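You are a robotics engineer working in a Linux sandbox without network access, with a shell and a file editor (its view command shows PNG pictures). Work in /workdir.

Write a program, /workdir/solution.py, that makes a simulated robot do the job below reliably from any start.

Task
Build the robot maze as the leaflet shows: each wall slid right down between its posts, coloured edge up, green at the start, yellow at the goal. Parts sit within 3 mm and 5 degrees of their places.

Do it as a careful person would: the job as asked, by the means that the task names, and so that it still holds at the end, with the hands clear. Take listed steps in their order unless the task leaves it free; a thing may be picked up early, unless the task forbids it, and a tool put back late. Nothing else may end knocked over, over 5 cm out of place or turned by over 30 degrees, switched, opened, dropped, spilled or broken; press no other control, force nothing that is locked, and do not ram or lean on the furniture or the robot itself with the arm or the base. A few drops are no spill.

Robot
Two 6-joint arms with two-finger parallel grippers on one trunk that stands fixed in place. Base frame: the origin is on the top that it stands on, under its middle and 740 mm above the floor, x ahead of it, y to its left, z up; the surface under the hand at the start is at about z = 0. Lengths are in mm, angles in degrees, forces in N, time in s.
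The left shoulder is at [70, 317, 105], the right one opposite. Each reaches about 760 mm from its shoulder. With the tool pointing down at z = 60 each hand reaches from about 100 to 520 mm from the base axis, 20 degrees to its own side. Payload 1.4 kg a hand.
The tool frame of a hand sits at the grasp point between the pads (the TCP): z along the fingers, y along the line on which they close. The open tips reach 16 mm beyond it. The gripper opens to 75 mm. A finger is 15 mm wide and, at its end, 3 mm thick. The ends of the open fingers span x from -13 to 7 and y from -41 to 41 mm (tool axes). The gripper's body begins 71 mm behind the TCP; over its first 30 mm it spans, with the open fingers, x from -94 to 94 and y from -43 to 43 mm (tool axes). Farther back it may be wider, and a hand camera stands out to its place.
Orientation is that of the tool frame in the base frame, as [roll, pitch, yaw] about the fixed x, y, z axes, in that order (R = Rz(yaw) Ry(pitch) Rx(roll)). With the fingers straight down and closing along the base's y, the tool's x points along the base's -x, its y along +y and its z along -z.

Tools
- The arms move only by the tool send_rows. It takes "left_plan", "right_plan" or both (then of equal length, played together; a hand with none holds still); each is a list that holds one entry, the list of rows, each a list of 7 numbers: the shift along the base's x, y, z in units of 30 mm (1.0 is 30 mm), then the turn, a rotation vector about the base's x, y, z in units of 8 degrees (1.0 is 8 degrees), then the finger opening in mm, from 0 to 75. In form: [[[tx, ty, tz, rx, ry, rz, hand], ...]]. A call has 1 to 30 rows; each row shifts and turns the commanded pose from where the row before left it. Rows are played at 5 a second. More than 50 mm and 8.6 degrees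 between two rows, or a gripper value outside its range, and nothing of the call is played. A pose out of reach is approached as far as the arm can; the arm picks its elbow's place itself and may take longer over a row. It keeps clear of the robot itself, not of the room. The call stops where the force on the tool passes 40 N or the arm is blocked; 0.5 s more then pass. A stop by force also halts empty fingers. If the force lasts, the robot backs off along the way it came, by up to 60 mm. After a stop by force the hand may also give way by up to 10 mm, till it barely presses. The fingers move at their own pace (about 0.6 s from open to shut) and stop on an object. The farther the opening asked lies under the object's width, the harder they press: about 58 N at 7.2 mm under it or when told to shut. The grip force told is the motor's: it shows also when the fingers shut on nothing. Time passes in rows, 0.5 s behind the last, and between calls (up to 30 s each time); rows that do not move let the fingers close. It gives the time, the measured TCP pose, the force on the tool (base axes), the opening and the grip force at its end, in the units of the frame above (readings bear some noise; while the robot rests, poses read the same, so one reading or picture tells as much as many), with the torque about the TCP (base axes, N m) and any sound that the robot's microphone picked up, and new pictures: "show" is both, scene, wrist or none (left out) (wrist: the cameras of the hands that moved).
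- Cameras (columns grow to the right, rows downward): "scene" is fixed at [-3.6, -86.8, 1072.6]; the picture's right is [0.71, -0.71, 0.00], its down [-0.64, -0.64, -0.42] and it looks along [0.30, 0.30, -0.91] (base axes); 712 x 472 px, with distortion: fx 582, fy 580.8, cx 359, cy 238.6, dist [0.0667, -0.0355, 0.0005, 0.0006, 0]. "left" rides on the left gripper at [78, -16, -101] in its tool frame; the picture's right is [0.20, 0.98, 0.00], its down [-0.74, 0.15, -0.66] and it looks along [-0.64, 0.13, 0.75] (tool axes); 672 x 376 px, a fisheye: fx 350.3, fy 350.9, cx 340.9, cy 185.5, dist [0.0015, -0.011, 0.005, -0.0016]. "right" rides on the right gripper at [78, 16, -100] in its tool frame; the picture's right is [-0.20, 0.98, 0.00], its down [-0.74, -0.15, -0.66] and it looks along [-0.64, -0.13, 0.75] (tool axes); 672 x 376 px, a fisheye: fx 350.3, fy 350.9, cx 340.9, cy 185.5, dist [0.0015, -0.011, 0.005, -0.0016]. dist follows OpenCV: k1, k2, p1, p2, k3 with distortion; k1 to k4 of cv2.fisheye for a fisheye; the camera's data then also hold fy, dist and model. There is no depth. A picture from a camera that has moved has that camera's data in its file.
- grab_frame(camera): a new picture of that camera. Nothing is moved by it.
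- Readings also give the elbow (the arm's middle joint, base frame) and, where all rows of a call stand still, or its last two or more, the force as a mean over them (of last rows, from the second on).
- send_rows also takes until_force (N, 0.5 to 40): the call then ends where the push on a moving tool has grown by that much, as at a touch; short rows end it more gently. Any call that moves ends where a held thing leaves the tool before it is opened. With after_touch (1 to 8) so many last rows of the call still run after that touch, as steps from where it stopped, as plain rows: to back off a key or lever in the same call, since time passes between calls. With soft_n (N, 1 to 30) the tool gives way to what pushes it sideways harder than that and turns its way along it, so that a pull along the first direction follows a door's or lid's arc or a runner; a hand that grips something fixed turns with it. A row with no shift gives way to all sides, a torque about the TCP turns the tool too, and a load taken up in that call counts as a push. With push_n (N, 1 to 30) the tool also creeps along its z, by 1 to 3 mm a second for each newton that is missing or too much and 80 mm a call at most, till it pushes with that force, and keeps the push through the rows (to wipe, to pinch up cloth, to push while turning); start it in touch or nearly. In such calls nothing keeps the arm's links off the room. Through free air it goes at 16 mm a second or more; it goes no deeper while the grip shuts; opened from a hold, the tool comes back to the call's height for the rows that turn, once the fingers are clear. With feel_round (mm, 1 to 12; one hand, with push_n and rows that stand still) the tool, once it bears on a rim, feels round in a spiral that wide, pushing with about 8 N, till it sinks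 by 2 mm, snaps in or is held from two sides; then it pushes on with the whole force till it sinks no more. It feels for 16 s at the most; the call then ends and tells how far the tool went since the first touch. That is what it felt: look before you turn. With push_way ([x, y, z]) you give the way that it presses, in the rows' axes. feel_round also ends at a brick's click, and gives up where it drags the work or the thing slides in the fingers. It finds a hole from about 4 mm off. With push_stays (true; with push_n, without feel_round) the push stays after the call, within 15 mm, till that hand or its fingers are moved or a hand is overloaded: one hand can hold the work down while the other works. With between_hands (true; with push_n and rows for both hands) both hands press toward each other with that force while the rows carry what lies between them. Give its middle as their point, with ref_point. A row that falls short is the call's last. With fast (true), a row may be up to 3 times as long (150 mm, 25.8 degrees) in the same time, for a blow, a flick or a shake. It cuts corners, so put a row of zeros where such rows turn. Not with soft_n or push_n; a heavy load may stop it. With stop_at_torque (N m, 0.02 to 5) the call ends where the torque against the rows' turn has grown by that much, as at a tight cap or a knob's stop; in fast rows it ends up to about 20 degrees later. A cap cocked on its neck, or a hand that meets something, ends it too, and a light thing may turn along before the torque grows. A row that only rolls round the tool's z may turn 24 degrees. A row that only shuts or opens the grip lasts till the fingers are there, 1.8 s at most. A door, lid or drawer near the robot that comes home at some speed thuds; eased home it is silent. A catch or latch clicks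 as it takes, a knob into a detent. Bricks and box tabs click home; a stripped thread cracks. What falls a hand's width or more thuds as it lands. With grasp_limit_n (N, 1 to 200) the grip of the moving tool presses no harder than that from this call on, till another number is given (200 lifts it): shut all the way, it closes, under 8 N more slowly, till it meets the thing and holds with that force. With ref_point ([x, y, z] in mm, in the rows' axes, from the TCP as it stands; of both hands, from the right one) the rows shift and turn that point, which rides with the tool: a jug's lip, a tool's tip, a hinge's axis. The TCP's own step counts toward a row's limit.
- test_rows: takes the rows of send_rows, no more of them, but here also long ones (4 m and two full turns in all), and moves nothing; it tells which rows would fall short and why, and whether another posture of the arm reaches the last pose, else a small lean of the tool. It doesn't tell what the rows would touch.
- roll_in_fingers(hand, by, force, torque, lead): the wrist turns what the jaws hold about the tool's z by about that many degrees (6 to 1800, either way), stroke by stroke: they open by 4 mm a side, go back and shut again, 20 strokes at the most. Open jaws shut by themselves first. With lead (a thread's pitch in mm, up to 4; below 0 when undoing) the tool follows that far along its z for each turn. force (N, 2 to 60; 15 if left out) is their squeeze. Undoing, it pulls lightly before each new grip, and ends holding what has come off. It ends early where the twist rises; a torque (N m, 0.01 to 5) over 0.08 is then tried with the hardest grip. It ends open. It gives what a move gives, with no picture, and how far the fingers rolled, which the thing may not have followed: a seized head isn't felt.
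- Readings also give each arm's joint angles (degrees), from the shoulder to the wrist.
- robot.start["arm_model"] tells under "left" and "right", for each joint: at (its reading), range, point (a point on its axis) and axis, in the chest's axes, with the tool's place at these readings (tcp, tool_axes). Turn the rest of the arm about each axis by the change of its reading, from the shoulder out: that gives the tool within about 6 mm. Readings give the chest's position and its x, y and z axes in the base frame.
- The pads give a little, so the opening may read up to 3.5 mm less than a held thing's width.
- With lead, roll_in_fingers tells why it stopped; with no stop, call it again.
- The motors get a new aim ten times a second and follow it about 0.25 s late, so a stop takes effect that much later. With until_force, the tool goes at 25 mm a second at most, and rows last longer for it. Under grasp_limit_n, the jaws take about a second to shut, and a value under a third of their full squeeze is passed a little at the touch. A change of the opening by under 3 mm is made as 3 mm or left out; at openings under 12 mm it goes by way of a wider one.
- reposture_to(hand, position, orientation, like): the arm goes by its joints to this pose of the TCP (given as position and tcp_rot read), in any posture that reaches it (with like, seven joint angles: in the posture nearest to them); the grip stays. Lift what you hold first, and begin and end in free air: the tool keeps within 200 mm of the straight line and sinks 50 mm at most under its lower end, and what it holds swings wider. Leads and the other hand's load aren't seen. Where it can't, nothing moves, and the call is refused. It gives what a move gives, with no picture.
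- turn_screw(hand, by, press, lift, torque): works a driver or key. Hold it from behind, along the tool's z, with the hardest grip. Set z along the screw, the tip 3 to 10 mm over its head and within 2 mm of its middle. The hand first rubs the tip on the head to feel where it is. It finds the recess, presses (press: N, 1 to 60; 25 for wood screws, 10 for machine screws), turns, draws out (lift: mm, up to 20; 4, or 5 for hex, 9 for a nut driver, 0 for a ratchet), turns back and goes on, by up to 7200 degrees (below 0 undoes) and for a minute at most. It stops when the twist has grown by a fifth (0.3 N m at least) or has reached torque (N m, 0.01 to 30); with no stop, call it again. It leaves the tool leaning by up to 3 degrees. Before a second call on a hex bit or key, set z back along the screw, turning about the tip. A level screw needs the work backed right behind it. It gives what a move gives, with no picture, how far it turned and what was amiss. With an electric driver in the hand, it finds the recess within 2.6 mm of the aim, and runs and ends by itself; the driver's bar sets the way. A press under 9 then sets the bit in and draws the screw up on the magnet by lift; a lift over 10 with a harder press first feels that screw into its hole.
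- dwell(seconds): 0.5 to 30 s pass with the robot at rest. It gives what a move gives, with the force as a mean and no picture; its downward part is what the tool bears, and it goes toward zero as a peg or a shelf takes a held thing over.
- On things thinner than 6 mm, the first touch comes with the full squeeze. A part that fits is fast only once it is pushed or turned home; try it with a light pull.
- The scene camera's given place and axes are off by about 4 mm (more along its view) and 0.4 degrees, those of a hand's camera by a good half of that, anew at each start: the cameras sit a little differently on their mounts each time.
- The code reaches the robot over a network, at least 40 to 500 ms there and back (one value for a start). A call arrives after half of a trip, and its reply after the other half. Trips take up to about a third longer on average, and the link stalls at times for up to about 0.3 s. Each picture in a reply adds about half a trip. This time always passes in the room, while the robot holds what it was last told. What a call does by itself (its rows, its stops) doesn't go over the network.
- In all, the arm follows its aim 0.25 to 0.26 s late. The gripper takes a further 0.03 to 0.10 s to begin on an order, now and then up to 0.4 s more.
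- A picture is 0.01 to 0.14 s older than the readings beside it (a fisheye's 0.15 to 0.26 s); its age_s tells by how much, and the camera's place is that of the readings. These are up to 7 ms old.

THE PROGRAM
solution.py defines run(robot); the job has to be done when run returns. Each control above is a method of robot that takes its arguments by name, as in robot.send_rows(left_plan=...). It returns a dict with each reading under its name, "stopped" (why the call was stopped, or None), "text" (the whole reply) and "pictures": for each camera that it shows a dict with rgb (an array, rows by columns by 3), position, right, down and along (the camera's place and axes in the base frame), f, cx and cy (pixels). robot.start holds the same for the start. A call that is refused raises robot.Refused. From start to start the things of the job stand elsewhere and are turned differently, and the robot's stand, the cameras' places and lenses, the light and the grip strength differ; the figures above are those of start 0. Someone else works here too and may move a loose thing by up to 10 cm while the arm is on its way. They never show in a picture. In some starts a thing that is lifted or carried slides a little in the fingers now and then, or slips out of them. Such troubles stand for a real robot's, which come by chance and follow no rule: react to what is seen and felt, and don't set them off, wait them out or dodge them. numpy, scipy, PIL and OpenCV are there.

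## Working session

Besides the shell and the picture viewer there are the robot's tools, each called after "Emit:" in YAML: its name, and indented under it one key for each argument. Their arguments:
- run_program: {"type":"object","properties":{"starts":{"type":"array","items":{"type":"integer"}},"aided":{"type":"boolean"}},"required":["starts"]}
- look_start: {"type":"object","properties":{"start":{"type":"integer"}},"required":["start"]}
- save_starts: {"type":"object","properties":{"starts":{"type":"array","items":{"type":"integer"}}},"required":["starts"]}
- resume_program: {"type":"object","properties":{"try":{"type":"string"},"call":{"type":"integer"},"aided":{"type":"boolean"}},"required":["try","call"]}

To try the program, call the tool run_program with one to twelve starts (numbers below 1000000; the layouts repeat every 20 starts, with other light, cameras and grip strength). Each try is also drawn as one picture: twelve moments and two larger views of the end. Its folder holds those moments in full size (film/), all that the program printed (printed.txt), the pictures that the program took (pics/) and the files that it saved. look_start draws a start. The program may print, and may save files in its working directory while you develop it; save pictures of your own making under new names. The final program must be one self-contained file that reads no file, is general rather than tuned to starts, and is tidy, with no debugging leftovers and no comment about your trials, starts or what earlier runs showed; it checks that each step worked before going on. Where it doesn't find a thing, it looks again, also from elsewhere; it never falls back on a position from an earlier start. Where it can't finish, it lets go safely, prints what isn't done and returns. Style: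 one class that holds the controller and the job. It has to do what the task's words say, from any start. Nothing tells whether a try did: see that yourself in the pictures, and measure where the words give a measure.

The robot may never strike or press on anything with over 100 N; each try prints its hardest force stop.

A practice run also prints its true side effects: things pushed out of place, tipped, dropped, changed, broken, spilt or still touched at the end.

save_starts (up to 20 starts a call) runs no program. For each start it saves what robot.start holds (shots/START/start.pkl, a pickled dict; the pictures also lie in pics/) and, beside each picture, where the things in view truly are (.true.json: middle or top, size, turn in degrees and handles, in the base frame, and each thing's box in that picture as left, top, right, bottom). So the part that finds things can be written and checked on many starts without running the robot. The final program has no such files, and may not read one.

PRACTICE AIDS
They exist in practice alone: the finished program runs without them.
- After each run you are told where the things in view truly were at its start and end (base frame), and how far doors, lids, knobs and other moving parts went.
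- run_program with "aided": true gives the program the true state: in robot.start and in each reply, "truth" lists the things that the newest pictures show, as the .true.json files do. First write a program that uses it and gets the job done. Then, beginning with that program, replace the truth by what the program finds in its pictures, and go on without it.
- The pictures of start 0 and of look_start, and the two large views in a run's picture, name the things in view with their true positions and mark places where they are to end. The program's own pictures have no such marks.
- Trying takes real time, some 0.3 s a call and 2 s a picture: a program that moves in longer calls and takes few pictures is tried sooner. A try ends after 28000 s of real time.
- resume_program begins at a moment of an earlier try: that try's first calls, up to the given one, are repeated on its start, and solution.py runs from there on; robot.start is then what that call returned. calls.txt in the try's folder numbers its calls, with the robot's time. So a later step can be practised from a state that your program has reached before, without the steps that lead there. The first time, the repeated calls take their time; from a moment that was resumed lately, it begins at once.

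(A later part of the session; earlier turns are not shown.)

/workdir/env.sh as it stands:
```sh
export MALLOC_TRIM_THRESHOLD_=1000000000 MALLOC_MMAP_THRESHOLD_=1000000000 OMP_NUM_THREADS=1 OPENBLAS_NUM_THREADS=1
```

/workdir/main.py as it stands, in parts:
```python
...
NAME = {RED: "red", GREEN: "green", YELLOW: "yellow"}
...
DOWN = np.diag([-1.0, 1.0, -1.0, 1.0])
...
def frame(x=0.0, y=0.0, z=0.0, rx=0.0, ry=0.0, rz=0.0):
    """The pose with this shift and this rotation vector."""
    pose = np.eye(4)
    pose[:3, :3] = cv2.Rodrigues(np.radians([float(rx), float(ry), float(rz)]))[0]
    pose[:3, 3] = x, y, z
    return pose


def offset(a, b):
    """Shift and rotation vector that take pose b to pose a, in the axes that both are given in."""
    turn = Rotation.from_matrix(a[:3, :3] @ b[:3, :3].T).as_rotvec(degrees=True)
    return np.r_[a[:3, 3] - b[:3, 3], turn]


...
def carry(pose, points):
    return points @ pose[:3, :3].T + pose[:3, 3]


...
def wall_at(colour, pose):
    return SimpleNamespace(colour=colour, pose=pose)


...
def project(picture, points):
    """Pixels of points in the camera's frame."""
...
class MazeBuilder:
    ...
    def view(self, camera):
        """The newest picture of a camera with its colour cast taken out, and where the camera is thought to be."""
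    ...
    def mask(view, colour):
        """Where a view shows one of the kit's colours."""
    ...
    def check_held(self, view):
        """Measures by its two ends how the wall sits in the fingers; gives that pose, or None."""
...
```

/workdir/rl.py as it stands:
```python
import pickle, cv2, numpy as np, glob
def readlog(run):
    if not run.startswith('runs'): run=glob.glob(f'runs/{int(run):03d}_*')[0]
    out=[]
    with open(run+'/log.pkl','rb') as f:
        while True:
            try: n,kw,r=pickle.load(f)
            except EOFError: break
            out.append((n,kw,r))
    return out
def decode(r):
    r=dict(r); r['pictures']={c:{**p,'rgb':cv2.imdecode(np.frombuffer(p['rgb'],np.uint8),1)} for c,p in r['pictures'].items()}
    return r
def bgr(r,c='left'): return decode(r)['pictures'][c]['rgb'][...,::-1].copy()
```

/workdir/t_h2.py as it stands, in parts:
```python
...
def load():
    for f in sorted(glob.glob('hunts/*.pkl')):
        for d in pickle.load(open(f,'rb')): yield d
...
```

```bash
cd /workdir; source env.sh; cat > t_slide.py <<'E'
import sys,glob,json,types
from rl import readlog,decode
from main import *
from PIL import Image
S0=decode(readlog('runs/016_start3')[0][2])
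runs=sorted(glob.glob('runs/03[34]_*'))[int(sys.argv[1])::2]
for run in runs:
    s=MazeBuilder(types.SimpleNamespace(start=S0,Refused=Exception)); s.board=frame(5000,0,0)
    out=[]
    for f in sorted(glob.glob(run+'/pics/*_left.png')):
        p=dict(S0['pictures']['left']); j=json.load(open(f[:-3]+'json'))
        for k,v in (('f',j.get('f',j.get('fx'))),('fy',j.get('fy')),('cx',j.get('cx')),('cy',j.get('cy')),('dist',j.get('dist'))):
            if v is not None: p[k]=v
        p['rgb']=np.array(Image.open(f).convert('RGB'))
        s.reply={**S0,'pictures':{'left':p},'left_opening':7.5}
        v=s.view('left'); nominal=frame(0,0,14)@DOWN
        px=project(p,carry(inv(s.mount)@nominal,np.array([(x,y,16.) for x in range(-32,-14,3) for y in (-2,0,2)]))).round().astype(int)
        cover={c:s.mask(v,c)[px[:,1],px[:,0]].mean() for c in NAME}; c=max(cover,key=cover.get)
        if cover[c]<.4: out.append(None); continue
        if not out or out[-1] is None: s.held=wall_at(c,nominal); s.both_ends_seen=False; s.pad_side=0
        h=s.check_held(v)
        out.append(None if h is None else (f[-12:-9],offset(h,DOWN)))
    jumps=[(b[0],np.round(b[1]-a[1],1)[[0,2,4]].tolist()) for a,b in zip(out,out[1:]) if a and b and (norm((b[1]-a[1])[[0,2]])>3.5 or abs((b[1]-a[1])[4])>4)]
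    print(run,sum(o is not None for o in out),len(out),jumps,flush=True)
E
cat runs/034_start77/pics/$(ls runs/034_start77/pics | grep left.json | sed -n 5p) | head -c 600; echo; (timeout 560 python t_slide.py 0 > tmp/d0.txt 2>&1 & timeout 560 python t_slide.py 1 > tmp/d1.txt 2>&1; wait); cat tmp/d0.txt tmp/d1.txt | cut -c1-220
```

```text
{"position": [309.2, 414.0, 196.4], "right": [-0.9844, -0.1688, 0.0481], "down": [-0.103, 0.7776, 0.6202], "along": [-0.1421, 0.6056, -0.783], "f": 350.3, "cx": 340.9, "cy": 185.5, "fy": 350.9, "dist": [0.0015, -0.011, 0.005, -0.0016], "model": "fisheye", "age_s": 0.234}
runs/033_start60 73 97 [('027', [1.2, 11.3, -7.1]), ('036', [-4.7, -15.1, 1.2]), ('039', [1.4, -7.2, -2.8]), ('049', [0.8, 16.8, -9.0]), ('052', [1.2, 13.9, 4.2]), ('088', [-1.9, 23.7, -5.8]), ('095', [0.6, -12.8, 8.7]),
runs/033_start62 56 88 [('013', [-5.9, -15.3, 1.5]), ('016', [2.0, -8.4, -2.5]), ('025', [-1.4, 6.6, -20.3]), ('052', [-3.0, -15.3, 1.9]), ('053', [1.5, -7.1, -2.8]), ('108', [-2.0, -15.7, 8.5])]
runs/033_start64 80 101 [('013', [-4.4, -20.4, 3.2]), ('026', [1.7, 11.7, -10.4]), ('046', [0.6, 12.6, -8.4]), ('055', [-3.0, -19.5, 1.3]), ('075', [-3.1, -22.8, -1.0]), ('090', [1.2, 16.2, -6.6]), ('109', [-0.3, 20.3, -
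runs/033_start66 74 96 [('013', [-3.9, -26.3, -2.3]), ('026', [2.1, 18.6, -3.2]), ('035', [-1.5, -20.8, -0.0]), ('038', [1.7, -5.4, -0.7]), ('048', [5.4, 6.5, -6.9]), ('057', [-4.4, -18.3, 0.9]), ('066', [-0.3, -5.0, -3.
runs/033_start68 59 92 [('026', [2.5, 5.9, -10.4]), ('034', [-0.3, -12.7, 8.5]), ('044', [3.3, 7.6, -8.1]), ('054', [-7.8, -16.9, 2.4]), ('055', [2.7, -10.1, -3.1]), ('099', [-1.9, -5.5, -8.1])]
runs/033_start70 70 95 [('013', [-5.6, -9.0, 2.9]), ('016', [3.2, -13.2, -4.0]), ('025', [0.1, 21.5, -4.4]), ('033', [0.3, -12.9, 9.8]), ('044', [3.4, 12.8, -7.1]), ('073', [-2.4, -25.0, -1.2]), ('086', [-0.3, 16.6, -5.3
runs/034_start1080 81 106 [('024', [-4.1, -14.9, 6.0]), ('039', [1.4, 5.9, -13.1]), ('048', [-4.5, -21.8, -1.3]), ('061', [2.4, 11.0, -7.9]), ('070', [-5.0, -14.0, 1.6]), ('071', [1.6, -8.2, -3.2]), ('087', [-3.9, -18.1,
runs/034_start3116 78 94 [('013', [-0.4, -20.5, 3.8]), ('038', [-5.3, -11.4, 2.4]), ('041', [2.4, -11.3, -4.1]), ('050', [0.7, 14.9, -10.1]), ('059', [-3.7, -11.2, 6.8]), ('069', [-4.3, 26.1, -9.4]), ('073', [-6.8, 7.6, 
runs/034_start72 70 95 [('013', [-1.9, -21.4, -1.1]), ('025', [0.3, 20.2, -3.9]), ('034', [-5.3, -4.1, 8.0]), ('037', [2.4, -8.1, -1.9]), ('041', [1.0, -8.9, -5.0]), ('048', [2.5, -3.2, 2.2]), ('052', [-0.3, 12.7, -10.7]
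runs/034_start74 74 95 [('008', [0.2, 6.3, 4.9]), ('013', [-1.8, -26.1, 1.1]), ('026', [2.7, 4.4, -17.0]), ('047', [1.6, 13.6, -9.3]), ('056', [-4.0, -14.8, 2.5]), ('057', [1.4, -7.5, -3.1]), ('074', [-2.1, -15.4, 2.9]),
runs/034_start76 60 95 [('013', [-6.1, -8.5, 3.0]), ('017', [3.9, -15.3, -4.2]), ('023', [-0.6, -12.5, -11.9])]
runs/034_start78 68 95 [('013', [-2.3, -24.7, -0.1]), ('028', [-0.6, 22.5, -4.9]), ('037', [-1.8, -19.2, 1.3]), ('052', [3.9, 13.2, -5.3]), ('061', [-5.3, -24.4, -2.5]), ('078', [-2.9, -23.3, -1.7]), ('106', [-1.1, 20.0,
runs/033_start61 73 96 [('013', [-2.3, -22.0, -0.1]), ('026', [2.3, 12.6, -7.1]), ('034', [0.5, -13.0, 11.5]), ('044', [2.0, 15.5, -6.9]), ('054', [-4.4, -17.8, 1.5]), ('055', [1.8, -8.3, -3.0]), ('074', [-3.2, -24.5, -2
runs/033_start63 71 99 [('028', [-1.5, 21.2, -4.9]), ('049', [2.3, 10.1, -9.0]), ('059', [-2.6, -17.5, 1.4]), ('060', [1.1, -6.2, -2.6]), ('088', [0.3, 16.6, -6.4]), ('097', [1.2, -15.8, 8.2]), ('113', [-6.4, -18.0, 0.8]
runs/033_start65 82 99 [('013', [-1.6, -24.8, 0.6]), ('028', [0.5, 21.3, -3.6]), ('037', [-2.4, -21.1, -1.4]), ('050', [3.6, 12.2, -6.7]), ('059', [-4.4, -11.3, 1.0]), ('084', [-4.6, -12.8, 0.3]), ('086', [1.8, -8.3, -2.
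runs/033_start67 69 92 [('013', [-2.7, -13.8, 7.3]), ('025', [0.7, 20.6, -3.7]), ('034', [-2.3, -19.6, -1.3]), ('055', [-3.2, -24.0, -1.4]), ('075', [-3.4, -13.5, 4.6]), ('089', [-1.8, 18.1, -7.3]), ('096', [-0.4, -17.1,
runs/033_start69 64 94 [('013', [-4.6, -20.9, -3.0]), ('027', [0.5, 21.4, -3.9]), ('036', [-0.8, 4.9, -2.3]), ('056', [-3.2, -14.7, 3.4]), ('066', [0.8, -5.7, -2.8]), ('077', [-4.1, -17.9, 1.5]), ('078', [2.3, -7.2, -1.3
runs/033_start71 69 98 [('026', [-0.1, 5.8, -20.6]), ('050', [1.0, 14.7, -8.8]), ('059', [-6.9, -4.0, 5.3]), ('060', [1.5, -7.0, -2.9]), ('062', [2.0, -10.2, -4.0]), ('076', [-5.6, -13.7, 1.1]), ('078', [1.7, -6.5, -1.8]
runs/034_start2093 59 93 [('013', [-2.4, -11.9, 10.1]), ('025', [2.9, 7.6, -8.9]), ('034', [-0.2, 4.0, -1.6]), ('074', [-0.4, 4.7, 0.1]), ('077', [0.4, 3.4, 4.4])]
runs/034_start4134 68 93 [('013', [-4.0, -23.3, -1.8]), ('025', [3.1, 9.7, -8.6]), ('046', [1.2, 12.7, -11.5]), ('055', [-1.9, -22.0, -1.5]), ('073', [-5.8, -16.4, 3.2]), ('074', [2.1, -10.0, -4.2]), ('083', [-1.7, 25.9,
runs/034_start73 68 100 [('013', [-1.3, -22.9, -1.8]), ('025', [2.3, 7.4, -14.7]), ('034', [-2.1, -22.2, -0.4]), ('048', [2.6, 12.0, -9.2]), ('058', [-0.4, 5.3, -1.0]), ('088', [-2.2, -4.3, -7.8]), ('105', [-3.2, -4.0, -
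runs/034_start75 65 95 [('013', [-7.1, -4.3, 2.8]), ('016', [2.8, -14.2, -5.7]), ('028', [2.5, 6.6, -8.6]), ('079', [-1.8, -23.7, -0.6]), ('091', [1.5, 16.2, -5.8]), ('099', [0.2, 4.0, -1.4]), ('176', [-0.3, 18.7, -9.3])
runs/034_start77 74 102 [('031', [0.9, 14.3, -8.4]), ('041', [-2.8, -21.0, -1.7]), ('054', [4.0, 9.8, -7.8]), ('063', [-3.7, -18.6, 1.7]), ('064', [1.2, -6.8, -3.0]), ('084', [-0.3, 9.1, -4.1]), ('112', [-2.2, 18.0, -7.2
runs/034_start79 78 97 [('013', [1.0, -26.2, -0.7]), ('053', [2.5, 7.7, -9.1]), ('062', [-3.9, -20.8, 0.6]), ('079', [-2.1, -19.8, 0.2]), ('091', [-0.5, 20.3, -8.0]), ('098', [-3.3, -18.0, 2.2]), ('110', [-0.4, 19.0, -8.
```

```bash
cd /workdir; md5sum solution.py runs/033_start60/solution.py runs/034_start4134/solution.py; cat runs/033_*/printed.txt runs/034_*/printed.txt | sort | uniq -c; grep -c "^class " solution.py
```

```text
9476494c68dd38a9173e5a99eaef99df  solution.py
9476494c68dd38a9173e5a99eaef99df  runs/033_start60/solution.py
9476494c68dd38a9173e5a99eaef99df  runs/034_start4134/solution.py
     24 The maze is built.
      2 Wall 1: the wall did not enter its grooves.
      1 Wall 3: the wall did not enter its grooves.
      1 Wall 4: the wall did not enter its grooves.
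      1 Wall 5: the wall did not enter its grooves.
      1 Wall 6: the wall did not enter its grooves.
1
```

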